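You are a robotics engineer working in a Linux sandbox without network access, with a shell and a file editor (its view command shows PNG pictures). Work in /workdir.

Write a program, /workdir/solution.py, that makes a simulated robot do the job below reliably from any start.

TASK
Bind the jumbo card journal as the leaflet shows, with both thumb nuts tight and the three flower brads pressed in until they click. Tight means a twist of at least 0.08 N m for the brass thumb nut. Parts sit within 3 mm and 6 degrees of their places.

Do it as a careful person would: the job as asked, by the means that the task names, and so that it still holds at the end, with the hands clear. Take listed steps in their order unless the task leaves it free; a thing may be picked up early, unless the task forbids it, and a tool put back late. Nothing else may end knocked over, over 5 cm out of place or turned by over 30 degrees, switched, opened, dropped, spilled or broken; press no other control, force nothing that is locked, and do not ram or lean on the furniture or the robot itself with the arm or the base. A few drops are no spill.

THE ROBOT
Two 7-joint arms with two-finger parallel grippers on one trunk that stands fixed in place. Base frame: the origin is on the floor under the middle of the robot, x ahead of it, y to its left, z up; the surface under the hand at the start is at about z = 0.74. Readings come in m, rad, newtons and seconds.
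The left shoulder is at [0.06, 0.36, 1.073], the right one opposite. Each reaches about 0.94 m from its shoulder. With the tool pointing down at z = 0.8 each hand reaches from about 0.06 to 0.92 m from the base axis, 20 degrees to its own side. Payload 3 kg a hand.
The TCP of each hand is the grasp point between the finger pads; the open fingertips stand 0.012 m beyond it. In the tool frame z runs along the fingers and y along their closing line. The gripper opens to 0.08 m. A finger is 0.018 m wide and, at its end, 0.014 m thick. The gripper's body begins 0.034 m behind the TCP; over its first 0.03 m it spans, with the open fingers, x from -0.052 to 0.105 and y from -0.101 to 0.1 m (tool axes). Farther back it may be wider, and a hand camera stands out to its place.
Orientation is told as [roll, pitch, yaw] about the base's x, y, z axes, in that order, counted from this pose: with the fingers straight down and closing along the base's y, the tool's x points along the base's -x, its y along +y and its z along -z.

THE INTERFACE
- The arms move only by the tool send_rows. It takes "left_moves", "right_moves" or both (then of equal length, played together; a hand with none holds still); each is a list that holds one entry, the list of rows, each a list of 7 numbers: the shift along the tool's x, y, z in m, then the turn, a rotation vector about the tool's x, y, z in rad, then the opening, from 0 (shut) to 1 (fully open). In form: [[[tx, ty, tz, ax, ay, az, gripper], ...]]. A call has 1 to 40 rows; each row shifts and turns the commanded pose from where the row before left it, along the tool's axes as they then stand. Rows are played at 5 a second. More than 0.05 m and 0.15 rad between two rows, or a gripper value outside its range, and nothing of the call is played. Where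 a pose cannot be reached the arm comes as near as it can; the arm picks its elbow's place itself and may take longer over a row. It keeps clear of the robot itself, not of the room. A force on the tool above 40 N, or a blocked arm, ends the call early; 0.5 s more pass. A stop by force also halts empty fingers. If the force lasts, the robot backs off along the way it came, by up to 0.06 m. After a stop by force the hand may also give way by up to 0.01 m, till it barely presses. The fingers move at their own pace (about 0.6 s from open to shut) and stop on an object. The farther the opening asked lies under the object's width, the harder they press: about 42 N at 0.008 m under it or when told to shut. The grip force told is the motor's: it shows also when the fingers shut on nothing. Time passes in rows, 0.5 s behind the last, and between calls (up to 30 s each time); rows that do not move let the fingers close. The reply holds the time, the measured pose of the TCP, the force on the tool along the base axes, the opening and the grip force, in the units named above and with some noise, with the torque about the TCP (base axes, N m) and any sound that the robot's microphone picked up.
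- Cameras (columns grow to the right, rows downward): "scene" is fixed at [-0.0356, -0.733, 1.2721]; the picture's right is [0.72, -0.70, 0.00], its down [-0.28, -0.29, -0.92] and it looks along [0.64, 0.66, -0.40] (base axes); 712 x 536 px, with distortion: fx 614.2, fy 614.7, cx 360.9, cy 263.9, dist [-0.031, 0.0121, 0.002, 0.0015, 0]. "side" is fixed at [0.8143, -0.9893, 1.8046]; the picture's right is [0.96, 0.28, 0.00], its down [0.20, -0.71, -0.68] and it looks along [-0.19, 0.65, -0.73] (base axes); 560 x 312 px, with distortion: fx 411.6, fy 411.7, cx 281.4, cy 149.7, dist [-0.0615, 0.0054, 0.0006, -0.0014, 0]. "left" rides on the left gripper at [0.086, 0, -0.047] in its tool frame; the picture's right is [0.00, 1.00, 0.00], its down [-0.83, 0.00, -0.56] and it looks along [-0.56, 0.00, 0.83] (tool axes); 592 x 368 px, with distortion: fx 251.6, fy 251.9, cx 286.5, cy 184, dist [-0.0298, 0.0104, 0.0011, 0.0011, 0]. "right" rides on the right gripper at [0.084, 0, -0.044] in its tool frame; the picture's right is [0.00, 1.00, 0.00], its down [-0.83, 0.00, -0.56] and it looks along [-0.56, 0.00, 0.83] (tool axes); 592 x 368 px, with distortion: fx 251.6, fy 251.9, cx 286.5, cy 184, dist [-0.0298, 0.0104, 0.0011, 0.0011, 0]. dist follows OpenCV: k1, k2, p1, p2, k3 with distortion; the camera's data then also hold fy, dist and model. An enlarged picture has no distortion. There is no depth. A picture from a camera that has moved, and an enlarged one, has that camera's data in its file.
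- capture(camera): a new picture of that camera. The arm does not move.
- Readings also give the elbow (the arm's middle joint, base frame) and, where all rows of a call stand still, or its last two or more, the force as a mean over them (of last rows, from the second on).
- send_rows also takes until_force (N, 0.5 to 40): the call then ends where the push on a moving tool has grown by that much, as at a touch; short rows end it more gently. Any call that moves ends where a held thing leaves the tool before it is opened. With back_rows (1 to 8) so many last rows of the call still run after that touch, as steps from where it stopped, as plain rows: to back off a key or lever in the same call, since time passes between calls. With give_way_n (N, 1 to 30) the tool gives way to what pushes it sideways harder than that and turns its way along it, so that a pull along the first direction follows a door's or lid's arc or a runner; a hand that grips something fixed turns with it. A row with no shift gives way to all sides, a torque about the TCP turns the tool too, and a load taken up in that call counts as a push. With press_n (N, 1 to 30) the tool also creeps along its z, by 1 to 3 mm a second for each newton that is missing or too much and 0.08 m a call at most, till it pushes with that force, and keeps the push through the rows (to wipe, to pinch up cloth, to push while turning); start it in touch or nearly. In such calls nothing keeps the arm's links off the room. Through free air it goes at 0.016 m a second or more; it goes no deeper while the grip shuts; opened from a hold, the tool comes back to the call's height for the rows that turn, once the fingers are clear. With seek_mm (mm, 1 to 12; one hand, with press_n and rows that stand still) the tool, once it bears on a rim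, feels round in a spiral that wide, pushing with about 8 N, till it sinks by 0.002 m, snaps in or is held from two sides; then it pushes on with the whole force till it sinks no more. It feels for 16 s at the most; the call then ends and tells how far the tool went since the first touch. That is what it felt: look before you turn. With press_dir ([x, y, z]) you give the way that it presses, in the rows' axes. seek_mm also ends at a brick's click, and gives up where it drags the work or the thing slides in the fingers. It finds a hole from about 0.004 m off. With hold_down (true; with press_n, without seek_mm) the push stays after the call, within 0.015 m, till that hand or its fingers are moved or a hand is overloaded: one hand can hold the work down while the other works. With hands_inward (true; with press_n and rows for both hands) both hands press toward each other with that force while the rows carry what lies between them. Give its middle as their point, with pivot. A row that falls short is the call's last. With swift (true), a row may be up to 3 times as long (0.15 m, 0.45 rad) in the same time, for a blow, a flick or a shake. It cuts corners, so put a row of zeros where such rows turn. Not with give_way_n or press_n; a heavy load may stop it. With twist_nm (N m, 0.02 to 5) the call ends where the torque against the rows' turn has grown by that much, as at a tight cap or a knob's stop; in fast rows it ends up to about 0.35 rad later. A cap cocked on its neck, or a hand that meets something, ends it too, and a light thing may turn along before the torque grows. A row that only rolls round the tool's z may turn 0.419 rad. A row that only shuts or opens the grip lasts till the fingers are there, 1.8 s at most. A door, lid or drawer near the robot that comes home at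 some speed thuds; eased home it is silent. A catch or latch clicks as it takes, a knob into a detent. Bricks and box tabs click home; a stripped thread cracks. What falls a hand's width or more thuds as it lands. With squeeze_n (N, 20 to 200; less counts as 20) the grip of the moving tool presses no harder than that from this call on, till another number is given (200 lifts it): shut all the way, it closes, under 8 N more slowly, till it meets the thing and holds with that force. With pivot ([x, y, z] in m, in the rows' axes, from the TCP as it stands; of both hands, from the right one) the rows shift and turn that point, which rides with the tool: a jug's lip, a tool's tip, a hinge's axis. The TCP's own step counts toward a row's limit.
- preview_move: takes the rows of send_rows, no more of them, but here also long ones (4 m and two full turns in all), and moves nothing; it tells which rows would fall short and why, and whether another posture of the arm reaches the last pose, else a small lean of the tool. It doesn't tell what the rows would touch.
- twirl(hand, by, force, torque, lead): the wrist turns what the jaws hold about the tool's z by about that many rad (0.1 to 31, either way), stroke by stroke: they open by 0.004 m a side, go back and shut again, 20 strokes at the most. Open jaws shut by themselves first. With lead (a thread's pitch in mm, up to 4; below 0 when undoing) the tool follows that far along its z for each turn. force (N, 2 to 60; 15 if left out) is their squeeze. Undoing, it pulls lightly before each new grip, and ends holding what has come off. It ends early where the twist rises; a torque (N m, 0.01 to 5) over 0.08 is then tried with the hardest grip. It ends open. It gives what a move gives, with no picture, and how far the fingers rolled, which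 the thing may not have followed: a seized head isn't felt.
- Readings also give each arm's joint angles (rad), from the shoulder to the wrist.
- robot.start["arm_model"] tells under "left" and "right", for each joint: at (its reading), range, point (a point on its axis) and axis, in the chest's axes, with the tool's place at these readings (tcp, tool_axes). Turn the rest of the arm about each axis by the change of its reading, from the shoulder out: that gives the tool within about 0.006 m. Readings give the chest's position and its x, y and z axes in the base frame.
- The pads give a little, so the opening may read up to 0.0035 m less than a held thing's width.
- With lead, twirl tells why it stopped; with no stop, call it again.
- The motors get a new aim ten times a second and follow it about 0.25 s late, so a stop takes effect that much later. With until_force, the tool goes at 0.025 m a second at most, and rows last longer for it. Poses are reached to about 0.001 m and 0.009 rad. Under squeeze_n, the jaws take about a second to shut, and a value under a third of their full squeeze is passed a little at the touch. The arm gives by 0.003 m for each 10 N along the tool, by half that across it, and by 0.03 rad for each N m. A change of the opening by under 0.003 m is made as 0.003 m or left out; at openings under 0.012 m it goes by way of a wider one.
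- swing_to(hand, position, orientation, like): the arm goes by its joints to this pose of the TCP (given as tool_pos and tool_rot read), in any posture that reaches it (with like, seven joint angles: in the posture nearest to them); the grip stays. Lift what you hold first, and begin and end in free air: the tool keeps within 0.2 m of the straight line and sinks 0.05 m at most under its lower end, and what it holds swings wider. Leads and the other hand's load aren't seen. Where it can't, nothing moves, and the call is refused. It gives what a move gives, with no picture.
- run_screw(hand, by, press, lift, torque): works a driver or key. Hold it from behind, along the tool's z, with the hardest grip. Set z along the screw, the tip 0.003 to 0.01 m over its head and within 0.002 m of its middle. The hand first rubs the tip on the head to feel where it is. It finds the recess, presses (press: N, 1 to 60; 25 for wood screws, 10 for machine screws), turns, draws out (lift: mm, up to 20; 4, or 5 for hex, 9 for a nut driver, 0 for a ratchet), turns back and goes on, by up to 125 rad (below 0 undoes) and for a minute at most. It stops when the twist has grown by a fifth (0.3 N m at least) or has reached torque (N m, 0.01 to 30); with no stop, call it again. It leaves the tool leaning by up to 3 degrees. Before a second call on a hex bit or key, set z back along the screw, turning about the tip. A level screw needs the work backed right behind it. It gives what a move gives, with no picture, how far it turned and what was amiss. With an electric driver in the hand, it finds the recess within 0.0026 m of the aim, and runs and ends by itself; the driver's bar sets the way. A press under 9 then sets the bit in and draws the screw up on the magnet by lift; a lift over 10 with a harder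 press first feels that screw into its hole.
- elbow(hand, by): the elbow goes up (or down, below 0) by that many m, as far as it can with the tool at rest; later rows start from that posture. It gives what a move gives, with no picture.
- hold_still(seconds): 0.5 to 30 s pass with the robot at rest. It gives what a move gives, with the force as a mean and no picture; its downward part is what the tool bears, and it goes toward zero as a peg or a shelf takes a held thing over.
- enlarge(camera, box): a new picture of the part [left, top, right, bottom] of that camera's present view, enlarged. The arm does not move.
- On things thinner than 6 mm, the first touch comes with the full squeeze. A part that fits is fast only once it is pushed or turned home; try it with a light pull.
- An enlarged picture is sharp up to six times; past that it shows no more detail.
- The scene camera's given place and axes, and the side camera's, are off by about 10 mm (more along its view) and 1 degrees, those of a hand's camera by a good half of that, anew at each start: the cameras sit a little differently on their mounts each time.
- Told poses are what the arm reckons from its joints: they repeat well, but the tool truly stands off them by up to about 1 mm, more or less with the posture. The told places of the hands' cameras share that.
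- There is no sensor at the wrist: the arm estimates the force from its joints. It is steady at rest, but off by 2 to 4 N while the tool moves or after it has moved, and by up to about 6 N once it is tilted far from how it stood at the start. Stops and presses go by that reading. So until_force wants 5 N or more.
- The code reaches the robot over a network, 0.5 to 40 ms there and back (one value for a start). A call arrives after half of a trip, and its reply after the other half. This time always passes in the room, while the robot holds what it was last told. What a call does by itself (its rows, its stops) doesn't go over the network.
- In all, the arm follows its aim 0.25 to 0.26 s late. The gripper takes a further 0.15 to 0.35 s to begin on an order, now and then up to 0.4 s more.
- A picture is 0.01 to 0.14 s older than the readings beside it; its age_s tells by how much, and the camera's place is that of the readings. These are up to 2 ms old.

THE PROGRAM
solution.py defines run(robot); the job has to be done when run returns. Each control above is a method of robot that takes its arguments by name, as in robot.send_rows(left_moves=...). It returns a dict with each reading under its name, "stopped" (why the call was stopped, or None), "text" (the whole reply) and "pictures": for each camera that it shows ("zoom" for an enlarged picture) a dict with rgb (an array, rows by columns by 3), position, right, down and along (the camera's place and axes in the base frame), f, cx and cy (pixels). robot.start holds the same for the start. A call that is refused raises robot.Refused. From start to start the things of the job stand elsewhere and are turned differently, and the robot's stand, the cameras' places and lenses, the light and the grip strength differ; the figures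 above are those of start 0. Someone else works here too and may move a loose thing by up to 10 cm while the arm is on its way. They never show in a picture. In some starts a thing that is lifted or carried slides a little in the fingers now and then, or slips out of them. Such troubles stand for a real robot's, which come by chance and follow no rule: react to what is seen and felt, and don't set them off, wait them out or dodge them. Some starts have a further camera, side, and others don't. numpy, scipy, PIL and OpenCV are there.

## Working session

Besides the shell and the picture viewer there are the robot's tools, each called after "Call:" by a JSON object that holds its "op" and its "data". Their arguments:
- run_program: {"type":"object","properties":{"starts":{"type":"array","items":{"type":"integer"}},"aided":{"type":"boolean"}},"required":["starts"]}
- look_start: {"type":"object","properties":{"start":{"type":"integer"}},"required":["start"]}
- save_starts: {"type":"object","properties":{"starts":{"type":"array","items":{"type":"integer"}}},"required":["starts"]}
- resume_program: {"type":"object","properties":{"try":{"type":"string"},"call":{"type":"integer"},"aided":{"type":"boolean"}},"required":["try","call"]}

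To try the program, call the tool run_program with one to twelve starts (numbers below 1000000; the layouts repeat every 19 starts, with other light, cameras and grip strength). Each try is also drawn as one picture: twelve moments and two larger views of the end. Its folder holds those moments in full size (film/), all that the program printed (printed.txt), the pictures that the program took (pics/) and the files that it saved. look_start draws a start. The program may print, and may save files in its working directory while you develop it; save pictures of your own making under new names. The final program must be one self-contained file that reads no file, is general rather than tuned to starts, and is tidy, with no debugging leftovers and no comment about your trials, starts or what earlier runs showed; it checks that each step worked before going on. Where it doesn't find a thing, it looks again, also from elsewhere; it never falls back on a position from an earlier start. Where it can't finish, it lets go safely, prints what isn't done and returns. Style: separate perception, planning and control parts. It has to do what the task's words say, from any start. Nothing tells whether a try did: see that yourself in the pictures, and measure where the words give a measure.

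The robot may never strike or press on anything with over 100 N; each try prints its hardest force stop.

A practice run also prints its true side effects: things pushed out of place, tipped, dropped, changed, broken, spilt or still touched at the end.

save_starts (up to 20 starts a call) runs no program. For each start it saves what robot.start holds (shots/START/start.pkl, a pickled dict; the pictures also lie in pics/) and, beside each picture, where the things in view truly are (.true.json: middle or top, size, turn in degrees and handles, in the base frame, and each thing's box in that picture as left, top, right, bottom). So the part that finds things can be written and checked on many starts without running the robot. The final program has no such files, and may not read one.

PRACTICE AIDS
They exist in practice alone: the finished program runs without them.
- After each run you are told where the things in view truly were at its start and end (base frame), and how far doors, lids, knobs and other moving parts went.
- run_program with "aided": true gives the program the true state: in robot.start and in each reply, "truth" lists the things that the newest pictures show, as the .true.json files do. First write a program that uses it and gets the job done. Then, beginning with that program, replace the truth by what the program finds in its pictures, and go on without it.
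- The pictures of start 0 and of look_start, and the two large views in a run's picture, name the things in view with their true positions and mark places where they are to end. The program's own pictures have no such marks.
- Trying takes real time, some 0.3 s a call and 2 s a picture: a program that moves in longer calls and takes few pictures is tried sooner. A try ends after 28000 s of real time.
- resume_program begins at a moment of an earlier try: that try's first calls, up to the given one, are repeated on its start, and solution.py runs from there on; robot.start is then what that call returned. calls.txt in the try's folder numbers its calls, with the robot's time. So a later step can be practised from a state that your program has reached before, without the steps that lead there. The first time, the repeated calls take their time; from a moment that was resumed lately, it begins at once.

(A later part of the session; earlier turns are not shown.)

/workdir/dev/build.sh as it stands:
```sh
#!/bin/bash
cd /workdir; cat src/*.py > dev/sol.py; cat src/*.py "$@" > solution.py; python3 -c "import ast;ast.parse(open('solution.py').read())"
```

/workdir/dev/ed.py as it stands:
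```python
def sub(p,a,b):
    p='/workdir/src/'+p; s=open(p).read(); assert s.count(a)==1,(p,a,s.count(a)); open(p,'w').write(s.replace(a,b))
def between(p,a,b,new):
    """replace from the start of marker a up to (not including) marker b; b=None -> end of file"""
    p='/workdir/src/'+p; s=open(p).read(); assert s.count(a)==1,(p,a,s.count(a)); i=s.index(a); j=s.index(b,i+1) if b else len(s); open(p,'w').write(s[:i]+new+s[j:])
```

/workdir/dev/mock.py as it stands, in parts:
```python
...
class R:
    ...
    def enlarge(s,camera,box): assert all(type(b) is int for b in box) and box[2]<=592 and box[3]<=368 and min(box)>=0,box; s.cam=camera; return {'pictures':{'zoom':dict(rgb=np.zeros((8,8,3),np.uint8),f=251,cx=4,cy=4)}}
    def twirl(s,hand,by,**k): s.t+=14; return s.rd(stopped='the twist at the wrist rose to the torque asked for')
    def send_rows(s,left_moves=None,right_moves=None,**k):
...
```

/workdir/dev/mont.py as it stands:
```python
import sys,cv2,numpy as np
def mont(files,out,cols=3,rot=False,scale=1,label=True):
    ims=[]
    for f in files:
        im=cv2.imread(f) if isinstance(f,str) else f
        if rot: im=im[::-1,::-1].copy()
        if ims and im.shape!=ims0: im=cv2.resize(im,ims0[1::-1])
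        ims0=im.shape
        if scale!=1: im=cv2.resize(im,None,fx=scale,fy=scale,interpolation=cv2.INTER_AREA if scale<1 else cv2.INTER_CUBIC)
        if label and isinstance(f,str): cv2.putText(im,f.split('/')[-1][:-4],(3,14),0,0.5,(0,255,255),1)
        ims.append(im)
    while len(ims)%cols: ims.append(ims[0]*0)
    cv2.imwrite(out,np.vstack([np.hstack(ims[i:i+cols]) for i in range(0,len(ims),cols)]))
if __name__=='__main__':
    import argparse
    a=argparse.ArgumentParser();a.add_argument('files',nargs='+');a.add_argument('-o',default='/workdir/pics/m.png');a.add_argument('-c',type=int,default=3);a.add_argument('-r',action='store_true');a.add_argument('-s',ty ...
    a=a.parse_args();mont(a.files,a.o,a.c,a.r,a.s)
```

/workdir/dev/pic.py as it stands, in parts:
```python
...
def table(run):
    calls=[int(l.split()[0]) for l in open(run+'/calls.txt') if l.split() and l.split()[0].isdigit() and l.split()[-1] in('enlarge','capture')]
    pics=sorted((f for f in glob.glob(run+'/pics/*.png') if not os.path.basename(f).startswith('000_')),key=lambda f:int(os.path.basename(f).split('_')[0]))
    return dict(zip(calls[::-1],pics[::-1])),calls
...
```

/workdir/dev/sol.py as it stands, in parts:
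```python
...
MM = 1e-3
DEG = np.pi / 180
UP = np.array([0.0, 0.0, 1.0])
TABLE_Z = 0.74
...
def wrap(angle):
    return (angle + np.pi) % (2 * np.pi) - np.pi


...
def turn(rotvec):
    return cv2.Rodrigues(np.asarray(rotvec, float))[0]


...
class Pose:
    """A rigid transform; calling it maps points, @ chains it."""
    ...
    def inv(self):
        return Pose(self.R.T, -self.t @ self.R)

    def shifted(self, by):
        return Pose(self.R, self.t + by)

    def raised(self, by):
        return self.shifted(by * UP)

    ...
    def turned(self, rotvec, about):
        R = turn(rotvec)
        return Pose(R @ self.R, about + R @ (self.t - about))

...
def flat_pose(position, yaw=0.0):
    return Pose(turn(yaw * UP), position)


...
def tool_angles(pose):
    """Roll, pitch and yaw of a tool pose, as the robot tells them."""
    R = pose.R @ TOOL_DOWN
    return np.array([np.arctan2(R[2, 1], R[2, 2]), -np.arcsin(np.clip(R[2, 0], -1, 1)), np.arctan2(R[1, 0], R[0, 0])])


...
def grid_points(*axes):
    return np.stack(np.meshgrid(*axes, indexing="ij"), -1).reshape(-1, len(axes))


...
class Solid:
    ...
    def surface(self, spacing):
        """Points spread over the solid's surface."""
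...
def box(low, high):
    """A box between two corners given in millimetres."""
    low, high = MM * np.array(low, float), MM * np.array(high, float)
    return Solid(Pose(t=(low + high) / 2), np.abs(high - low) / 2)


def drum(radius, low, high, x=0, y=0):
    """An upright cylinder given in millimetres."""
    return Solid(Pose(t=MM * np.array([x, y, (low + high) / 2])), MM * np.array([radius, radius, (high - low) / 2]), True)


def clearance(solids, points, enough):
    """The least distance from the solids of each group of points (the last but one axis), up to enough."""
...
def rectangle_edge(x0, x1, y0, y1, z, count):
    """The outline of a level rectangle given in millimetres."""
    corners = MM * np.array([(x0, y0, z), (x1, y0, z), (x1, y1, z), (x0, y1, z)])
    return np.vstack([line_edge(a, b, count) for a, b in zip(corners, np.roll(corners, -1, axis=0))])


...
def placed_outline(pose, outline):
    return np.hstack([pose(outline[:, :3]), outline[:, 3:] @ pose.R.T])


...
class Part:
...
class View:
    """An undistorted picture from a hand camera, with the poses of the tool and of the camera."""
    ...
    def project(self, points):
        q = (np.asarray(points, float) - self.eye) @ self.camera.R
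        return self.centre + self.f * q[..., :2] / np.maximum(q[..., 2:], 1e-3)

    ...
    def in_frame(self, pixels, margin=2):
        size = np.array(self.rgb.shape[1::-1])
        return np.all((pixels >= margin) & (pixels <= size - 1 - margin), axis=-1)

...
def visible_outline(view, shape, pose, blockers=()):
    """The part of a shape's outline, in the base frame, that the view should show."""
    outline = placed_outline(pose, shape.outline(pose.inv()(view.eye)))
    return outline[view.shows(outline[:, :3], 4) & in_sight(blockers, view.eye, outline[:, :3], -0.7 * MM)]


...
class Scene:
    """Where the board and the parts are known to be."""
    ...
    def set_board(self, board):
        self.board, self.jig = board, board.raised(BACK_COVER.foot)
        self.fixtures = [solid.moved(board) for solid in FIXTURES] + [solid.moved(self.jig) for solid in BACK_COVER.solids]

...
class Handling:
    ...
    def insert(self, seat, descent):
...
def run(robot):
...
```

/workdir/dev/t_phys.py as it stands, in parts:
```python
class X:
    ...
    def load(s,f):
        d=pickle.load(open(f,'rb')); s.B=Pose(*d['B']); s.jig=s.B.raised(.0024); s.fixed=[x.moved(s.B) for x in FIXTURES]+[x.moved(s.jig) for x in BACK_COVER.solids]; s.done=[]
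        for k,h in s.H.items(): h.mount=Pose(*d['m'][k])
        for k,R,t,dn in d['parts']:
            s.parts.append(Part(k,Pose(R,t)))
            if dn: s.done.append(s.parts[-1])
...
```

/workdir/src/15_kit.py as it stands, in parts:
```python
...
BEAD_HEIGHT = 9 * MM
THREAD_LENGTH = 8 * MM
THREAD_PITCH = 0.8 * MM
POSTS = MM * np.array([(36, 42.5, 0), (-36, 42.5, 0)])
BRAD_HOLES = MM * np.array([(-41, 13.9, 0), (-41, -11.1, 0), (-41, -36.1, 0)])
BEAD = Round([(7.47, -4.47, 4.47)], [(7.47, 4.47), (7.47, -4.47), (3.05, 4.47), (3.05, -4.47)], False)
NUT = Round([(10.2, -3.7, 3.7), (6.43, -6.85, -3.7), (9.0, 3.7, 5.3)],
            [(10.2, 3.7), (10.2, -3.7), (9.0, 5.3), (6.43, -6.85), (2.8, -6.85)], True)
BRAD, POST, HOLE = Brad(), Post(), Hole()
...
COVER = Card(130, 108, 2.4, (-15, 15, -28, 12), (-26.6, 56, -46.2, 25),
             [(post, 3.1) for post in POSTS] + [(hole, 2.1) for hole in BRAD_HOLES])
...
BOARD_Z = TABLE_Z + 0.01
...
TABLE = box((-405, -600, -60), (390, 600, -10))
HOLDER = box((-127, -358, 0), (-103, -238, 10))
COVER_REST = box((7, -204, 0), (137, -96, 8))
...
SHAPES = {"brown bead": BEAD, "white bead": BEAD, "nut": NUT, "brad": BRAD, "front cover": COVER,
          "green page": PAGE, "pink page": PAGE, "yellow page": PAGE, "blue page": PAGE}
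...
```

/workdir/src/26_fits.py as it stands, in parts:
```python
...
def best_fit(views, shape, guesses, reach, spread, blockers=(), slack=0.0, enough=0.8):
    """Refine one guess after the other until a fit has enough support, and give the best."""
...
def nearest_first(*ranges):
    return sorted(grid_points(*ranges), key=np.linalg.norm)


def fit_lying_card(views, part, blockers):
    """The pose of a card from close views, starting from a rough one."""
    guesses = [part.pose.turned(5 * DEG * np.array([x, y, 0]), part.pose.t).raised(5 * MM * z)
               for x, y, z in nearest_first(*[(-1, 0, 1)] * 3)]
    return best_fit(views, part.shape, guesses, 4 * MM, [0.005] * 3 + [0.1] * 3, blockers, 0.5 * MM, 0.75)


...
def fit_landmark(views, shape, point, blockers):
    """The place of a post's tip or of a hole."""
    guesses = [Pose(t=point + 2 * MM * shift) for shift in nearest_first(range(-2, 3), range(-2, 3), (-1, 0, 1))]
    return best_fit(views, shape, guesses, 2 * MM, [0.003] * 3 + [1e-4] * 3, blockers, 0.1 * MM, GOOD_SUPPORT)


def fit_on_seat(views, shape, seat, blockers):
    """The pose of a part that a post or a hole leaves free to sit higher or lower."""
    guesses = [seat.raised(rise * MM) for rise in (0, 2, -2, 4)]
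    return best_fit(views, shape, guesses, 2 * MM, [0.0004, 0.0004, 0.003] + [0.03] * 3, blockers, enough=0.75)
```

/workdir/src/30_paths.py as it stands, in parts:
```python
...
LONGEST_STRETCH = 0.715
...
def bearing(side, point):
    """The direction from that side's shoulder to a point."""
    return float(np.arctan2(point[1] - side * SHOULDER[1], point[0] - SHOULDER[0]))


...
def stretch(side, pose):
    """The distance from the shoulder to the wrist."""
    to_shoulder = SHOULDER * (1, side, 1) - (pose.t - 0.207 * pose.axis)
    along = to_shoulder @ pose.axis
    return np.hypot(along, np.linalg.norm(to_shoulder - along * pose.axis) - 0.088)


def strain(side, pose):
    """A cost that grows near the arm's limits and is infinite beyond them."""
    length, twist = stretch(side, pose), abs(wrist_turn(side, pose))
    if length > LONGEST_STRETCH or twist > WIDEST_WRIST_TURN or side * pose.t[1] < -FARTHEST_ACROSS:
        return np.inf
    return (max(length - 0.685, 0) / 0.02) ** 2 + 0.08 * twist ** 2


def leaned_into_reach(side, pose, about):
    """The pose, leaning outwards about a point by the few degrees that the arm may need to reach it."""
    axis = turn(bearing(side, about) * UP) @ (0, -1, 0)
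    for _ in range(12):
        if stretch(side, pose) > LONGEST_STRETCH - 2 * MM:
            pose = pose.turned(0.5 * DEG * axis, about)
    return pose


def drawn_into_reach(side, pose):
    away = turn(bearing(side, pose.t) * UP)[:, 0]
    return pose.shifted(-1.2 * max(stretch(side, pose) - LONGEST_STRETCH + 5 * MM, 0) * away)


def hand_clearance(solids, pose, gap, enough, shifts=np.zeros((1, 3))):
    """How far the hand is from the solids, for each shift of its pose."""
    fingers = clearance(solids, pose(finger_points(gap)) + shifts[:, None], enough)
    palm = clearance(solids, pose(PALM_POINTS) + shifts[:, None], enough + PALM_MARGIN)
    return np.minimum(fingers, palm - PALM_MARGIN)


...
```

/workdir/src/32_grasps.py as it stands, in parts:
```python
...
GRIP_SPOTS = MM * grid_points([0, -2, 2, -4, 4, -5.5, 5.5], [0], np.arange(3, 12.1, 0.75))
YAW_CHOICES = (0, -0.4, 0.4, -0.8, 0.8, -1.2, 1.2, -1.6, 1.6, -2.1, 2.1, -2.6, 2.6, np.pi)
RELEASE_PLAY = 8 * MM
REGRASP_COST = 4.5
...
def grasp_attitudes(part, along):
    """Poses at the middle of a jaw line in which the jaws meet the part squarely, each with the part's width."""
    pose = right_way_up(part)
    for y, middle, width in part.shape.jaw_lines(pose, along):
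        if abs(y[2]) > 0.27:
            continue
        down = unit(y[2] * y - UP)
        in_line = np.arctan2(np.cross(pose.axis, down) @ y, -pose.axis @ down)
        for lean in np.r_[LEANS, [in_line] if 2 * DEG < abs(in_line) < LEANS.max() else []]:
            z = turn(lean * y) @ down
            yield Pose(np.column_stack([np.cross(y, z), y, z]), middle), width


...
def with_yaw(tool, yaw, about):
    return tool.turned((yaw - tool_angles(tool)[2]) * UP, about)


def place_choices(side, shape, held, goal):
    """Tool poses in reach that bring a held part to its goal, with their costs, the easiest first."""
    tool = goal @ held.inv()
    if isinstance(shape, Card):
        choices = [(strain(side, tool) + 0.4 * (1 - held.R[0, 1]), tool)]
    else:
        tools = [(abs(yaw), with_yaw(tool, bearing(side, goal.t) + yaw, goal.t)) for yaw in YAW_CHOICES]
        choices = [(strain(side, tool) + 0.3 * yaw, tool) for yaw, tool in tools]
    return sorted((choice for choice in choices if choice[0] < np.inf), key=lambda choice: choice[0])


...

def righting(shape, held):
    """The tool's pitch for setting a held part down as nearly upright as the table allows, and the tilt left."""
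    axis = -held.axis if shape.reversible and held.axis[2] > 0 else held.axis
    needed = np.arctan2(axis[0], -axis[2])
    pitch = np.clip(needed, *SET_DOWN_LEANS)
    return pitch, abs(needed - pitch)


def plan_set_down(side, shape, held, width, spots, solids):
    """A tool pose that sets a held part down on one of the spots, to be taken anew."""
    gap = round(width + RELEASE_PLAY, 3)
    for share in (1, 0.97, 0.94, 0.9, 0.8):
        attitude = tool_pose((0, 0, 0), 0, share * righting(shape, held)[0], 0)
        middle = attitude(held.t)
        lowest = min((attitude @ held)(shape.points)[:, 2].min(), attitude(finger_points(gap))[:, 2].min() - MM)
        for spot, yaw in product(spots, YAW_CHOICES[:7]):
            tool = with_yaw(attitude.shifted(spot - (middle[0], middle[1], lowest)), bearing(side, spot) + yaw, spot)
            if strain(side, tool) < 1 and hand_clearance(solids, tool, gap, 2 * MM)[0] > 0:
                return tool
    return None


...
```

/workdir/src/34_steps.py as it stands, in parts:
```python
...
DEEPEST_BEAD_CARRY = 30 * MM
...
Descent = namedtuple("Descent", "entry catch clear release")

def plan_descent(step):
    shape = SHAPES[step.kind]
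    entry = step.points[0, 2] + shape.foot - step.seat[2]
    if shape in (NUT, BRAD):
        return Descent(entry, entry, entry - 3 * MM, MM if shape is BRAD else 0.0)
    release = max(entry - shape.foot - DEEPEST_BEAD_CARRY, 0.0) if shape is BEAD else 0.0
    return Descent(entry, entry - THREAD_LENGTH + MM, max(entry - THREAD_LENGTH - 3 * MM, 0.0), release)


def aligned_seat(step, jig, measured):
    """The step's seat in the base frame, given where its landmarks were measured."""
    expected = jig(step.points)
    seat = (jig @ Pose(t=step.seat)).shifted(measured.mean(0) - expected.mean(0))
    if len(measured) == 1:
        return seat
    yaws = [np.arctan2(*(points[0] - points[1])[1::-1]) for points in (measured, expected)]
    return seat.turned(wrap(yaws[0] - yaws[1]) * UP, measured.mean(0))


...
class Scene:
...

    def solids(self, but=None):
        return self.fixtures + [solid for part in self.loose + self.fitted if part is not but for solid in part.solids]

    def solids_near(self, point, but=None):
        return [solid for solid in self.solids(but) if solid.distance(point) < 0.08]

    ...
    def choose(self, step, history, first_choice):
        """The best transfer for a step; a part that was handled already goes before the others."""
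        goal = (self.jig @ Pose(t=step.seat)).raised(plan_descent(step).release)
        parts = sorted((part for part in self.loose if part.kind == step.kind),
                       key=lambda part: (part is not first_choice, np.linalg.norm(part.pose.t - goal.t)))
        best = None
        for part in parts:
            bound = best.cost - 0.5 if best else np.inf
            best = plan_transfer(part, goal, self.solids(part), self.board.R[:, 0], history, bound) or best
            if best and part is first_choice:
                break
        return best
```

View /workdir/pics/m1.png

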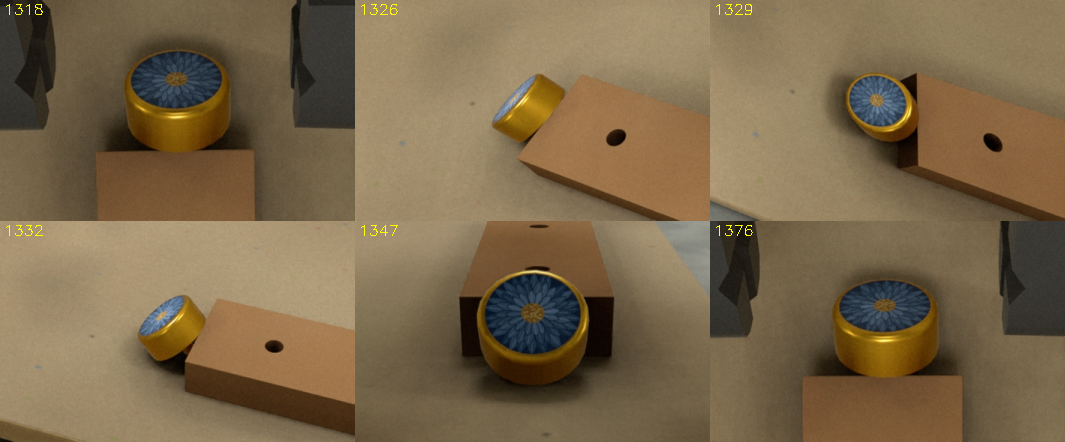

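View /workdir/pics/m.png

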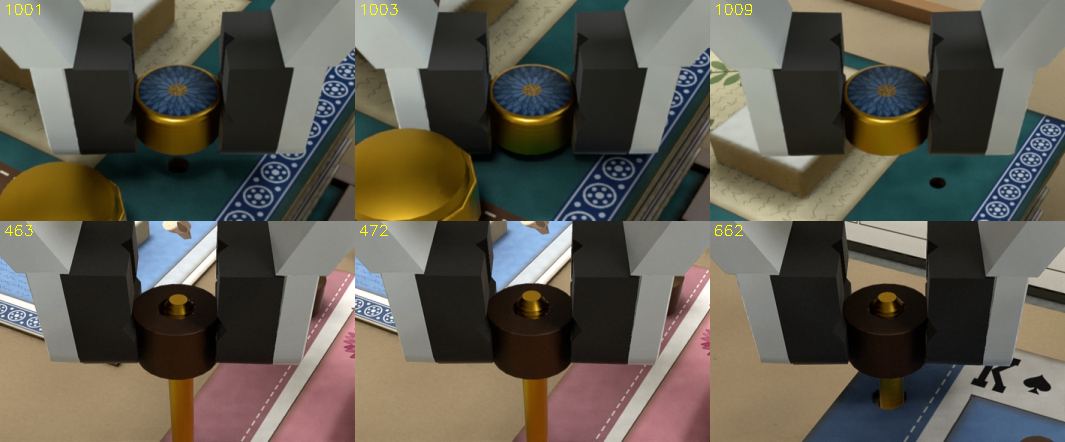

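```bash
cd /workdir
cat > dev/rv.py <<'E'
"""load views and scenes of a logged run"""
import sys,pickle,glob; sys.path.insert(0,'/workdir/dev')
from sol import *
from pic import table
from mont import mont
class Run:
    def __init__(s,name):
        s.d=glob.glob('/workdir/runs/'+name)[0]; s.T,s.calls=table(s.d); s.V=pickle.load(open(s.d+'/views.pkl','rb'))
    def view(s,n):
        f,c,R,t,mR,mt,gap=s.V[n]; v=View(dict(rgb=cv2.imread(s.T[n])[...,::-1],f=f,cx=c[0],cy=c[1]),Pose(R,t),Pose(mR,mt),gap); v.n=n; return v
    def views(s,lo,hi): return [s.view(n) for n in sorted(s.V) if lo<=n<=hi and n in s.T]
    def scene(s,k):
        d=pickle.load(open(f'{s.d}/state_{k}.pkl','rb')); c=Scene(); c.set_board(Pose(*d['B'])); c.loose,c.fitted=([Part(k,Pose(R,t)) for k,R,t in d[q]] for q in('loose','fitted')); c.mounts={k:Pose(*m) for k,m in d['m'].items()}; return c
def draw(v,pts,col=(0,255,0),im=None):
    im=np.ascontiguousarray(v.rgb[...,::-1]) if im is None else im
    for p in v.project(np.asarray(pts)[:,:3]):
        if np.abs(p).max()<3000: cv2.circle(im,(int(p[0]*4),int(p[1]*4)),5,col,-1,cv2.LINE_AA,2)
    return im
def show(ims,cols=3,s=0.7): mont([cv2.resize(cv2.resize(i,(592,368))[::-1,::-1],None,fx=s,fy=s,interpolation=cv2.INTER_AREA) for i in ims],'/workdir/pics/m.png',cols)
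E
cat > /tmp/a.py <<'E'
from rv import *
for s in (20,22,23,24,25,26,27,28,29,32,34,35):
    c=Run(f'015_start{s}').scene(0); print(s,c.board.t.round(4),round(c.board.yaw/DEG,2),end=' | ')
r=Run('015_start24'); B=flat_pose((0.715,0.07,0.75))
o=np.vstack([rectangle_edge(-127,-103,-358,-238,10,40),rectangle_edge(-150,150,-370,370,0,200)])
ims=[draw(v,placed_outline(B,o)) for v in r.views(1321,1332)]
r=Run('015_start25'); B=flat_pose((0.665,-0.08,0.75))
o=np.vstack([o,rectangle_edge(-73.5,73.5,-62.5,62.5,5,30),rectangle_edge(-65.5,65.5,-54.5,54.5,5,30),rectangle_edge(7,137,-204,-96,8,30)])
vs=[v for v in r.views(15,60) if v.in_frame(v.project(B.t),40)]
show(ims+[draw(v,placed_outline(B,o)) for v in vs[:3]])
E
PYTHONPATH=dev python3 /tmp/a.py; echo; for s in 24 26 20; do grep "front cover" runs/015_start$s/truth.txt | tail -9 | cut -d' ' -f1,4- | tr '\n' ';'; echo; grep "STEP 1[5-9]" runs/015_start$s/log.txt | cut -d' ' -f2,4 | tr '\n' ' '; echo; done
```

```text
1378 (0.718, 0.07, 0.809) 0 -88.0;1449 (0.717, 0.071, 0.809) 2 -89.0;1451 (0.718, 0.071, 0.809) 2 -89.0;1452 (0.717, 0.071, 0.809) 1 -89.0;1462 (0.718, 0.071, 0.809) 0 -89.0;1471 (0.717, 0.071, 0.809) 0 -89.0;1513 (0.717, 0.071, 0.809) 1 -88.0;1518 (0.717, 0.071, 0.809) 2 -88.0;1519 (0.718, 0.071, 0.809) 1 -88.0;
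15 @783 16 @845 17 @896 18 @928 19 @1300 
824 (0.717, -0.081, 0.809) 0 -90.0;895 (0.716, -0.08, 0.809) 0 -90.0;905 (0.716, -0.081, 0.809) 0 -90.0;1002 (0.717, -0.08, 0.809) 0 -89.0;1015 (0.718, -0.08, 0.809) 0 -89.0;1020 (0.718, -0.08, 0.809) 2 -88.0;1083 (0.717, -0.08, 0.809) 1 -89.0;1085 (0.718, -0.08, 0.809) 1 -88.0;1116 (0.717, -0.08, 0.809) 1 -88.0;
15 @756 16 @825 17 @918 18 @1022 19 @1090 
889 (0.765, -0.08, 0.809) 0 -91.0;900 (0.766, -0.08, 0.809) 0 -91.0;907 (0.765, -0.079, 0.809) 0 -90.0;910 (0.765, -0.079, 0.809) 0 -91.0;945 (0.766, -0.079, 0.809) 2 -91.0;946 (0.766, -0.079, 0.809) 0 -90.0;970 (0.767, -0.08, 0.809) 1 -89.0;971 (0.767, -0.08, 0.809) 0 -89.0;975 (0.767, -0.08, 0.809) 2 -89.0;
15 @789 16 @842 17 @914 18 @946 19 @976 Traceback (most recent call last):
  File "/tmp/a.py", line 1, in <module>
    from rv import *
  File "/workdir/dev/rv.py", line 3, in <module>
    from sol import *
  File "/workdir/dev/sol.py", line 9, in <module>
    import cv2
ModuleNotFoundError: No module named 'cv2'
```

View /workdir/pics/m.png

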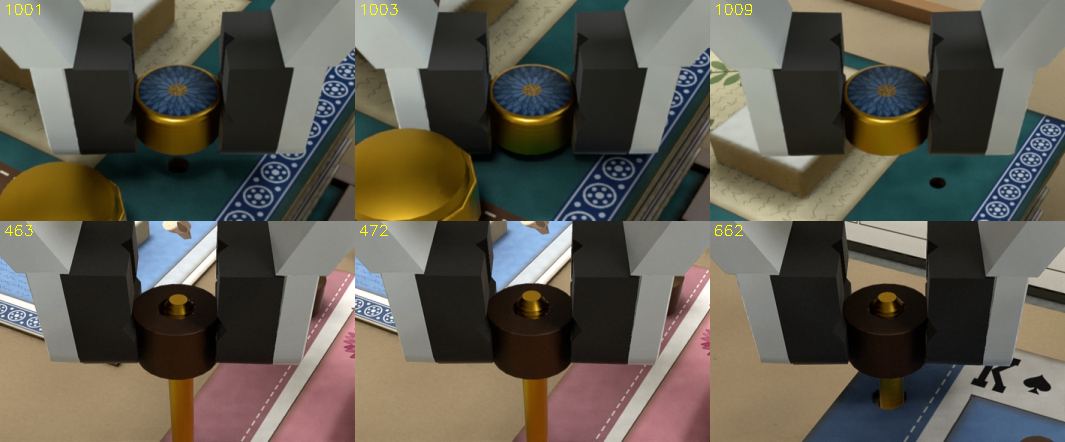

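```bash
cd /workdir && cat > dev/py <<'E'
#!/bin/bash
cd /workdir; OMP_NUM_THREADS=1 PYTHONPATH=/workdir/dev:$PYTHONPATH exec python3 "$@"
E
chmod +x dev/py; dev/py /tmp/a.py
```

```text
20 [ 0.765 -0.077  0.75 ] 0.0 | 22 [ 0.717 -0.029  0.75 ] -0.2 | 23 [0.666 0.023 0.75 ] 0.0 | 24 [0.715 0.067 0.75 ] 0.0 | 25 [ 0.665 -0.08   0.75 ] 0.0 | 26 [ 0.716 -0.08   0.75 ] 0.0 | 27 [0.665 0.117 0.75 ] -0.4 | 28 [0.665 0.022 0.75 ] -0.2 | 29 [0.665 0.018 0.75 ] 0.0 | 32 [0.665 0.019 0.75 ] 0.0 | 34 [0.765 0.068 0.75 ] 0.0 | 35 [0.713 0.115 0.75 ] 0.0 | 
```

View /workdir/pics/m.png

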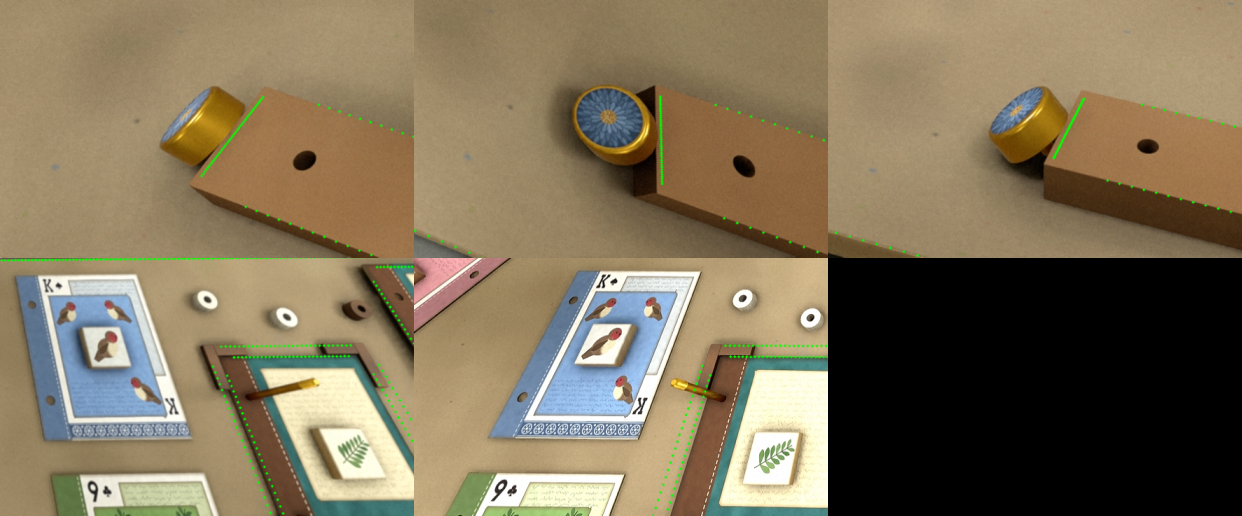

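```bash
cd /workdir && cat runs/015_start*/truth.txt | sed 's/^[0-9]* //; s/ (.*//' | sort | uniq -c; for s in 23 24 27 28 32; do echo "== $s $(grep "STEP 1[4-9]" runs/015_start$s/log.txt | cut -d' ' -f2- | sed 's/ t[0-9].*//' | tr '\n' ' ')"; grep -v "bead\|page\|front\|nut\|flower" runs/015_start$s/truth.txt | tail -12 | tr '\n' ';'; echo; done; cat start0/pics/000_scene.json | head -c 300; python3 - <<'E'
import json,glob
f=sorted(glob.glob('/workdir/shots/0/pics/*scene*.true.json')+glob.glob('/workdir/shots/0/*scene*.true.json'))
d=json.load(open(f[0])); print(str(d)[:900])
E
```

```text
    169 blue finch page
    248 brass thumb nut
   1290 brown spacer bead
    217 front cover
    170 green fern page
    167 pink aster page
    792 white spacer bead
    201 yellow daisy page
== 23 14 front cover @696 15 nut @746 16 nut @791 17 brad @837 18 brad @872 19 brad @929 

== 24 14 front cover @735 15 nut @783 16 nut @845 17 brad @896 18 brad @928 19 brad @1300 

== 27 14 front cover @699 15 nut @749 16 nut @805 17 brad @854 18 brad @885 19 brad @917 

== 28 14 front cover @814 15 nut @861 16 nut @905 17 brad @949 18 brad @981 19 brad @1083 

== 32 14 front cover @779 15 nut @828 16 nut @874 17 brad @921 18 brad @996 19 brad @1063 

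{"position": [-0.0356, -0.733, 1.2721], "right": [0.7183, -0.6957, 0.0], "down": [-0.2767, -0.2858, -0.9175], "along": [0.6383, 0.6591, -0.3978], "f": 614.2, "cx": 360.9, "cy": 263.9, "fy": 614.7, "dist": [-0.031, 0.0121, 0.002, 0.0015, 0], "model": "radial", "age_s": 0.106}{'time_s': 0.0, 'things': [{'name': 'brown spacer bead', 'centre': [0.685, -0.13, 0.754], 'size': [0.015, 0.015, 0.009], 'yaw': -90.0, 'tilt': 0, 'foot_top_z': [0.75, 0.759], 'box': [400, 325, 409, 334]}, {'name': 'brown spacer bead', 'centre': [0.57, -0.091, 0.754], 'size': [0.015, 0.015, 0.009], 'yaw': -130.0, 'tilt': 0, 'foot_top_z': [0.75, 0.759], 'box': [336, 341, 345, 350]}, {'name': 'green fern page', 'centre': [0.549, 0.11, 0.753], 'size': [0.104, 0.124, 0.01], 'yaw': -78.0, 'tilt': 7, 'foot_top_z': [0.74, 0.767], 'box': [212, 290, 300, 337]}, {'name': 'white spacer bead', 'centre': [0.685, -0.214, 0.754], 'size': [0.015, 0.015, 0.009], 'yaw': -90.0, 'tilt': 0, 'foot_top_z': [0.75, 0.759], 'box': [439, 343, 449, 353]}, {'name': 'white spacer bead', 'centre': [0.605, -0.029, 0.754], 'size': [0.015, 0.015, 0.009], 'yaw': -178.0, 'tilt': 0, 'foot_top_z': [0.75, 0.759], 'box': [326, 
```

```bash
cd /workdir && for s in 23 27 32 24; do echo "== $s"; grep "brown" runs/015_start$s/truth.txt | grep "0.757)" | sed 's/brown spacer bead//; s/) .*/)/' | awk '!seen[$2$3]++' | tr '\n' ';'; echo; grep "green" runs/015_start$s/truth.txt | grep "0.767)" | sed 's/green fern page//' | tr '\n' ';'; echo;  grep "front" runs/015_start$s/truth.txt | grep "0.809)" | sed 's/front cover//' | head -8| tr '\n' ';'; echo; grep "nut" runs/015_start$s/truth.txt | grep "0.81[0-9])" | sed 's/brass thumb nut//; s/) .*/)/' | awk '!seen[$2$3]++' | tr '\n' ';'; echo; done
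```

```text
== 23
238  (0.702, 0.064, 0.757);265  (0.702, 0.063, 0.757);268  (0.629, 0.063, 0.757);588  (0.629, 0.062, 0.757);664  (0.701, 0.063, 0.757);664  (0.628, 0.062, 0.757);767  (0.628, 0.063, 0.757);780  (0.701, 0.064, 0.757);787  (0.702, 0.062, 0.757);962  (0.629, 0.064, 0.757);
319  (0.666, 0.021, 0.767) 0 -90.0;479  (0.666, 0.02, 0.767) 0 -90.0;664  (0.665, 0.02, 0.767) 0 -89.0;691  (0.665, 0.02, 0.767) 0 -90.0;777  (0.665, 0.021, 0.767) 0 -90.0;836  (0.665, 0.02, 0.767) 0 -91.0;865  (0.665, 0.021, 0.767) 0 -91.0;
743  (0.665, 0.02, 0.809) 0 -90.0;767  (0.664, 0.02, 0.809) 0 -89.0;769  (0.664, 0.02, 0.809) 0 -90.0;777  (0.664, 0.021, 0.809) 0 -90.0;823  (0.665, 0.021, 0.809) 0 -91.0;832  (0.664, 0.021, 0.809) 0 -91.0;865  (0.666, 0.021, 0.809) 0 -90.0;870  (0.666, 0.021, 0.809) 2 -90.0;
769  (0.7, 0.063, 0.819);777  (0.701, 0.063, 0.818);787  (0.701, 0.062, 0.814);871  (0.702, 0.063, 0.814);
== 27
237  (0.701, 0.163, 0.757);263  (0.629, 0.163, 0.757);306  (0.628, 0.163, 0.757);406  (0.628, 0.162, 0.757);694  (0.7, 0.162, 0.757);795  (0.701, 0.162, 0.757);799  (0.629, 0.162, 0.757);841  (0.63, 0.164, 0.757);842  (0.629, 0.164, 0.757);843  (0.63, 0.163, 0.757);853  (0.701, 0.164, 0.757);
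310  (0.665, 0.121, 0.767) 1 -90.0;311  (0.665, 0.121, 0.767) 0 -90.0;406  (0.665, 0.12, 0.767) 0 -90.0;801  (0.665, 0.12, 0.767) 0 -91.0;831  (0.665, 0.121, 0.767) 0 -91.0;845  (0.666, 0.12, 0.767) 0 -91.0;853  (0.666, 0.121, 0.767) 0 -90.0;917  (0.666, 0.122, 0.767) 0 -90.0;
746  (0.665, 0.12, 0.809) 0 -90.0;777  (0.664, 0.12, 0.809) 0 -90.0;841  (0.664, 0.12, 0.809) 0 -91.0;853  (0.665, 0.121, 0.809) 0 -89.0;877  (0.665, 0.121, 0.809) 0 -90.0;878  (0.666, 0.121, 0.809) 0 -88.0;879  (0.667, 0.121, 0.809) 0 -88.0;883  (0.667, 0.121, 0.809) 2 -88.0;
779  (0.7, 0.162, 0.819);791  (0.701, 0.162, 0.818);801  (0.701, 0.163, 0.814);
== 32
231  (0.701, 0.063, 0.757);254  (0.701, 0.064, 0.757);256  (0.7, 0.063, 0.757);257  (0.628, 0.063, 0.757);300  (0.7, 0.064, 0.757);331  (0.629, 0.063, 0.757);862  (0.628, 0.062, 0.757);864  (0.7, 0.062, 0.757);873  (0.629, 0.062, 0.757);873  (0.701, 0.062, 0.757);895  (0.63, 0.063, 0.757);895  (0.702, 0.062, 0.757);914  (0.63, 0.062, 0.757);995  (0.702, 0.063, 0.757);
304  (0.665, 0.021, 0.767) 0 -90.0;746  (0.665, 0.02, 0.767) 0 -90.0;854  (0.664, 0.021, 0.767) 0 -90.0;863  (0.664, 0.02, 0.767) 0 -90.0;869  (0.664, 0.019, 0.767) 0 -91.0;895  (0.665, 0.02, 0.767) 0 -91.0;897  (0.666, 0.02, 0.767) 0 -91.0;913  (0.666, 0.02, 0.767) 0 -90.0;914  (0.665, 0.019, 0.767) 0 -90.0;1114  (0.666, 0.021, 0.767) 0 -91.0;1183  (0.666, 0.021, 0.767) 0 -90.0;
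825  (0.665, 0.021, 0.809) 1 -90.0;826  (0.665, 0.021, 0.809) 0 -90.0;862  (0.665, 0.02, 0.809) 0 -90.0;869  (0.664, 0.02, 0.809) 0 -91.0;870  (0.664, 0.02, 0.809) 0 -90.0;989  (0.664, 0.021, 0.809) 0 -90.0;994  (0.664, 0.021, 0.809) 2 -90.0;995  (0.664, 0.021, 0.809) 2 -91.0;
854  (0.7, 0.063, 0.819);862  (0.701, 0.063, 0.818);863  (0.7, 0.062, 0.818);873  (0.701, 0.062, 0.814);
== 24
244  (0.751, 0.112, 0.757);267  (0.751, 0.113, 0.757);270  (0.679, 0.113, 0.757);621  (0.75, 0.112, 0.757);817  (0.679, 0.112, 0.757);830  (0.678, 0.112, 0.757);832  (0.75, 0.113, 0.757);1449  (0.68, 0.113, 0.757);
317  (0.715, 0.071, 0.767) 0 -90.0;593  (0.715, 0.07, 0.767) 0 -90.0;817  (0.714, 0.069, 0.767) 0 -90.0;830  (0.713, 0.069, 0.767) 0 -90.0;841  (0.713, 0.07, 0.767) 0 -90.0;880  (0.714, 0.07, 0.767) 0 -90.0;887  (0.714, 0.069, 0.767) 0 -91.0;921  (0.714, 0.07, 0.767) 0 -91.0;1294  (0.715, 0.069, 0.767) 0 -90.0;
780  (0.714, 0.07, 0.809) 0 -90.0;817  (0.716, 0.07, 0.809) 0 -90.0;831  (0.715, 0.07, 0.809) 0 -90.0;837  (0.715, 0.07, 0.809) 0 -89.0;841  (0.715, 0.071, 0.809) 0 -90.0;844  (0.716, 0.07, 0.809) 0 -89.0;880  (0.716, 0.071, 0.809) 0 -89.0;882  (0.716, 0.071, 0.809) 0 -90.0;
817  (0.751, 0.112, 0.819);830  (0.75, 0.112, 0.818);838  (0.751, 0.113, 0.815);1320  (0.752, 0.112, 0.814);1378  (0.752, 0.113, 0.814);
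```

```bash
cd /workdir && grep -A2 "twirl" runs/014_start0/log.txt | cut -c1-260 | tail -28; python3 -c "import cv2; print(cv2.__version__, cv2.SIFT_create())"; grep -h "twirl" runs/015_start*/log.txt | sed "s/.*'stopped': //; s/the twist at the wrist rose to the torque asked for/OK/" | cut -c1-60 | tr '\n' ' '; echo; grep -h -A1 "twirl" runs/015_start*/log.txt | grep seat | sed 's/.* z //; s/ .*//' | tr '\n' ' '; grep -B4 "left the tool" runs/015_start35/log.txt | cut -c1-140
```

```text
   # 31 twirl {'hand': 'right', 'by': 12.56, 'force': 15, 'lead': 0.8, 'torque': 0.15} t 773.9 {'fingers rolled': 12.566, 'strokes': 6}
  nut [0.06, 0.0, -4.44] 0.885 hand [0.37, 0.01, 2.45] pic 32
   # 34 twirl {'hand': 'right', 'by': 12.56, 'force': 15, 'lead': 0.8, 'torque': 0.15} t 826.0 {'fingers rolled': 12.566, 'strokes': 6}
  nut [0.24, -0.36, -6.25] 0.932 hand [0.67, -0.39, 0.55] pic 35
   # 37 twirl {'hand': 'right', 'by': 12.56, 'force': 15, 'lead': 0.8, 'torque': 0.15} t 879.0 {'fingers rolled': 12.566, 'strokes': 6}
  nut [0.22, -0.34, -7.97] 0.941 hand [0.97, 0.01, 0.55] pic 38
   # 40 twirl {'hand': 'right', 'by': 12.56, 'force': 15, 'lead': 0.8, 'torque': 0.15} t 893.2 {'stopped': 'the twist at the wrist rose to the torque asked for', 'fingers rolled': 0.035, 'strokes': 2}
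  nut [0.09, -0.16, -7.86] 0.933 hand [-0.73, -0.49, -0.35] pic 41
: [[1.0, 0.0, 0.0], [0.0, 1.0, 0.0], [0.0, 0.0, 1.0]]
--
   # 320 twirl {'hand': 'right', 'by': 1.5, 'force': 15, 'lead': 0.8, 'torque': 0.15} t 1265.5 {'stopped': 'the twist at the wrist rose to the torque asked for', 'fingers rolled': 0.035, 'strokes': 2}
0]]
fingers rolled: 0.035
--
   # 322 twirl {'hand': 'right', 'by': 1.5, 'force': 15, 'lead': 0.8, 'torque': 0.25} t 1295.8 {'stopped': 'the twist at the wrist rose to the torque asked for', 'fingers rolled': 1.03, 'strokes': 4}
0]]
fingers rolled: 1.03
--
   # 324 twirl {'hand': 'right', 'by': 1.5, 'force': 15, 'lead': 0.8, 'torque': 0.4} t 1311.6 {'fingers rolled': 1.501, 'strokes': 2}
0]]
fingers rolled: 1.501
--
   # 326 twirl {'hand': 'right', 'by': 1.5, 'force': 15, 'lead': 0.8, 'torque': 0.6} t 1328.2 {'fingers rolled': 1.501, 'strokes': 2}
0]]
fingers rolled: 1.501
4.12.0 < cv2.SIFT 0x7f911ce58c10>
'OK', 'fingers rolled': 0.209, 'strokes': 2} 'OK', 'fingers rolled': 2.705, 'strokes': 3} 'OK', 'fingers rolled': 2.705, 'strokes': 3} 'OK', 'fingers rolled': 3.054, 'strokes': 3} 'OK', 'fingers rolled': 0.524, 'strokes': 2} 'OK', 'fingers rolled': 0.209, 'strokes': 2} 'OK', 'fingers rolled': 3.054, 'strokes': 3} 'OK', 'fingers rolled': 0.192, 'strokes': 2} 'OK', 'fingers rolled': 7.051, 'strokes': 5} 'OK', 'fingers rolled': 2.391, 'strokes': 3} 'OK', 'fingers rolled': 2.705, 'strokes': 3} 'OK', 'fingers rolled': 0.035, 'strokes': 2} 'OK', 'fingers rolled': 0.035, 'strokes': 2} 'OK', 'fingers rolled': 2.409, 'strokes': 3} 'OK', 'fingers rolled': 2.426, 'strokes': 3} 'OK', 'fingers rolled': 7.697, 'strokes': 5} 'OK', 'fingers rolled': 2.95, 'strokes': 3} 'OK', 'fingers rolled': 0.035, 'strokes': 2} 'OK', 'fingers rolled': 6.144, 'strokes': 4} 'OK', 'fingers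 rolled': 0.017, 'strokes': 2} 'OK', 'fingers rolled': 0.681, 'strokes': 2} 'OK', 'fingers rolled': 0.035, 'strokes': 2} 
814.5 814.8 814.5 814.4 814.2 814.5 814.3 814.4 814.4 814.7 815.0 815.3 815.3 814.2 815.1 815.0 814.9 814.9 815.0 815.1 815.4 815.0  try [0.49, 0.075, 0.744] 0.4 L final [0, 0, -150] [0, 0, -16] c0.7 @501 t484 w8.0
  mark [0.98, 5.31, 0.75] s0.75/216 @513
  below [0.03, 0.04, -0.48] s1.00/86 @516
  shut 14.2 [0.67, -0.09, -0.58]
   # 520 send_rows {} t 509.5 {'stopped': 'stopped in row 5 (left hand): the held thing left the tool; the commanded pose is now the measure
```

```bash
cd /workdir && cp -r src /tmp/src015 && dev/py - <<'E'
from ed import *
sub('15_kit.py','HOLDER = box((-127, -358, 0), (-103, -238, 10))','HOLDER = box((-127, -358, 0), (-103, -237, 10))')
sub('15_kit.py','THREAD_LENGTH = 8 * MM\n','THREAD_LENGTH = 8 * MM\nSHOULDER_DEPTH = 12 * MM\n')
sub('26_fits.py','nearest_first(range(-2, 3), range(-2, 3), (-1, 0, 1))','nearest_first(range(-3, 4), range(-3, 4), (-1, 0, 1))')
between('26_fits.py','def fit_on_seat',None,'''def fit_on_seat(views, shape, seat, blockers):
    """The pose of a part that a post or a hole leaves free to sit higher or lower, but hardly aside."""
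    guesses = [seat.shifted(MM * shift) for shift in nearest_first((-2, 0, 2), (-2, 0, 2), (-1.9, 0, 1.9, 3.8))]
    return best_fit(views, shape, guesses, 2 * MM, [0.0004, 0.0004, 0.003] + [0.03] * 3, blockers, enough=0.8)


''')
sub('32_grasps.py','RELEASE_PLAY = 8 * MM','RELEASE_PLAY = 4 * MM\nAMPLE_ROOM = 3 * MM')
sub('32_grasps.py','if abs(y[2]) > 0.27:','if abs(y[2]) > (0.7 if isinstance(part.shape, Card) else 0.27):')
between('32_grasps.py','def place_choices','def righting','''def place_choices(side, shape, held, goal, planned=None):
    """Tool poses in reach that bring a held part to its goal, with their costs, the easiest first.

    When a pose was planned before, the choices keep near its yaw and may lean a little to stay in reach.
    """
    tool = goal @ held.inv()
    if isinstance(shape, Card):
        choices = [(0.4 * (1 - held.R[0, 1]), tool)]
    else:
        best_yaw = tool_angles(planned)[2] if planned else bearing(side, goal.t)
        choices = [(0.3 * abs(wrap(yaw - best_yaw)), with_yaw(tool, yaw, goal.t)) for yaw in goal.yaw + np.arange(0, 360, 15) * DEG]
    if planned:
        choices = [(3 * cost, leaned_into_reach(side, tool, goal.t, 3 * DEG)) for cost, tool in choices]
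    choices = [(cost + strain(side, tool), tool) for cost, tool in choices]
    return sorted((choice for choice in choices if choice[0] < np.inf), key=lambda choice: choice[0])


def plan_place(side, shape, held, width, goal, solids, planned=None):
    """The cost and the tool pose of the best way to bring a held part to its goal and let go of it."""
    best = np.inf, None
    for cost, tool in place_choices(side, shape, held, goal, planned):
        if cost < best[0]:
            room = hand_clearance(solids, tool.raised(1.5 * MM), round(width + RELEASE_PLAY, 3), AMPLE_ROOM)[0]
            cost += 2 * (1 - room / AMPLE_ROOM) ** 2
            if room > (-MM if planned else 0.5 * MM) and cost < best[0]:
                best = cost, tool
    return best


def free_spots(shape, solids):
    """Level places within reach of both hands that have room for the part and the fingers.

    Those come first where the whole hand can turn round the part.
    """
    def clear(centres, radius, height):
        points = centres[:, None] + drum(radius / MM, height / MM, height / MM).surface(0.012)
        return clearance(solids, points, 0.008) > 0.0065

    radius = np.linalg.norm(shape.points, axis=1).max() + (0.015 if isinstance(shape, Card) else 0.045)
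    feet = drum(radius / MM, 0, 0).surface(0.012)[::7]
    spots = []
    for z in (TABLE_Z, BOARD_Z):
        centres = grid_points(np.arange(0.39, 0.7, 0.025), np.arange(-0.2, 0.21, 0.025), [z])
        borne = clearance(solids, (centres[:, None] + feet)[..., None, :], 0.005).max(1) < 0.003
        costs = np.hypot(centres[:, 0] - 0.52, 0.5 * centres[:, 1]) + ~clear(centres, 0.12, 0.032)
        free = borne & clear(centres, radius, 0.008) & clear(centres, radius, 0.02)
        spots.extend(zip(costs[free], centres[free]))
    return [spot for _, spot in sorted(spots, key=lambda spot: spot[0])[::3][:8]]


''')
sub('32_grasps.py','YAW_CHOICES = (0, -0.4, 0.4, -0.8, 0.8, -1.2, 1.2, -1.6, 1.6, -2.1, 2.1, -2.6, 2.6, np.pi)\n','')
sub('32_grasps.py','YAW_CHOICES[:7]','(0, -0.4, 0.4, -0.8, 0.8, -1.2, 1.2)')
between('30_paths.py','def leaned_into_reach','def drawn_into_reach','''def leaned_into_reach(side, pose, about, most=6 * DEG):
    """The pose, leaning outwards about a point by the few degrees that the arm may need to reach it."""
    axis = turn(bearing(side, about) * UP) @ (0, -1, 0)
    for _ in range(12):
        if stretch(side, pose) > LONGEST_STRETCH - 2 * MM:
            pose = pose.turned(most / 12 * axis, about)
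    return pose


''')
between('34_steps.py','def plan_descent','def aligned_seat','''def plan_descent(step):
    shape = SHAPES[step.kind]
    entry = step.points[0, 2] + shape.foot - step.seat[2]
    if shape in (NUT, BRAD):
        return Descent(entry, entry, entry - 3 * MM, entry - 3 * MM if shape is BRAD else 0.0)
    release = max(entry - shape.foot - DEEPEST_BEAD_CARRY, 0.0) if shape is BEAD else 0.0
    return Descent(entry, entry - SHOULDER_DEPTH + MM, max(entry - SHOULDER_DEPTH - 3 * MM, 0.0), release)


''')
sub('34_steps.py','''    def solids(self, but=None):''','''    def seat(self, step):
        return self.jig @ Pose(t=step.seat)

    def goal(self, step):
        """The pose in which the step's part is let go."""
        return self.seat(step).raised(plan_descent(step).release)

    def solids(self, but=None):''')
sub('34_steps.py','goal = (self.jig @ Pose(t=step.seat)).raised(plan_descent(step).release)','goal = self.goal(step)')
E
cat > /tmp/a.py <<'E'
from rv import *
r=Run('015_start25'); c=r.scene(19); cov=[p for p in c.fitted if p.kind=='front cover'][0]
vs=[v for v in r.views(1239,1281) if v.in_frame(v.project(cov.pose.t),10)]
f=fit_lying_card(vs,cov,c.solids_near(cov.pose.t,cov)); print(len(vs),f.support,f.count,f.pose.t,f.pose.yaw/DEG)
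show([draw(v,visible_outline(v,COVER,f.pose)) for v in vs][:3])
E
dev/build.sh; dev/py /tmp/a.py
```

```text
1 0.93796915 107 [ 0.66630438 -0.08004792  0.80583189] 0.1676839919358398
```

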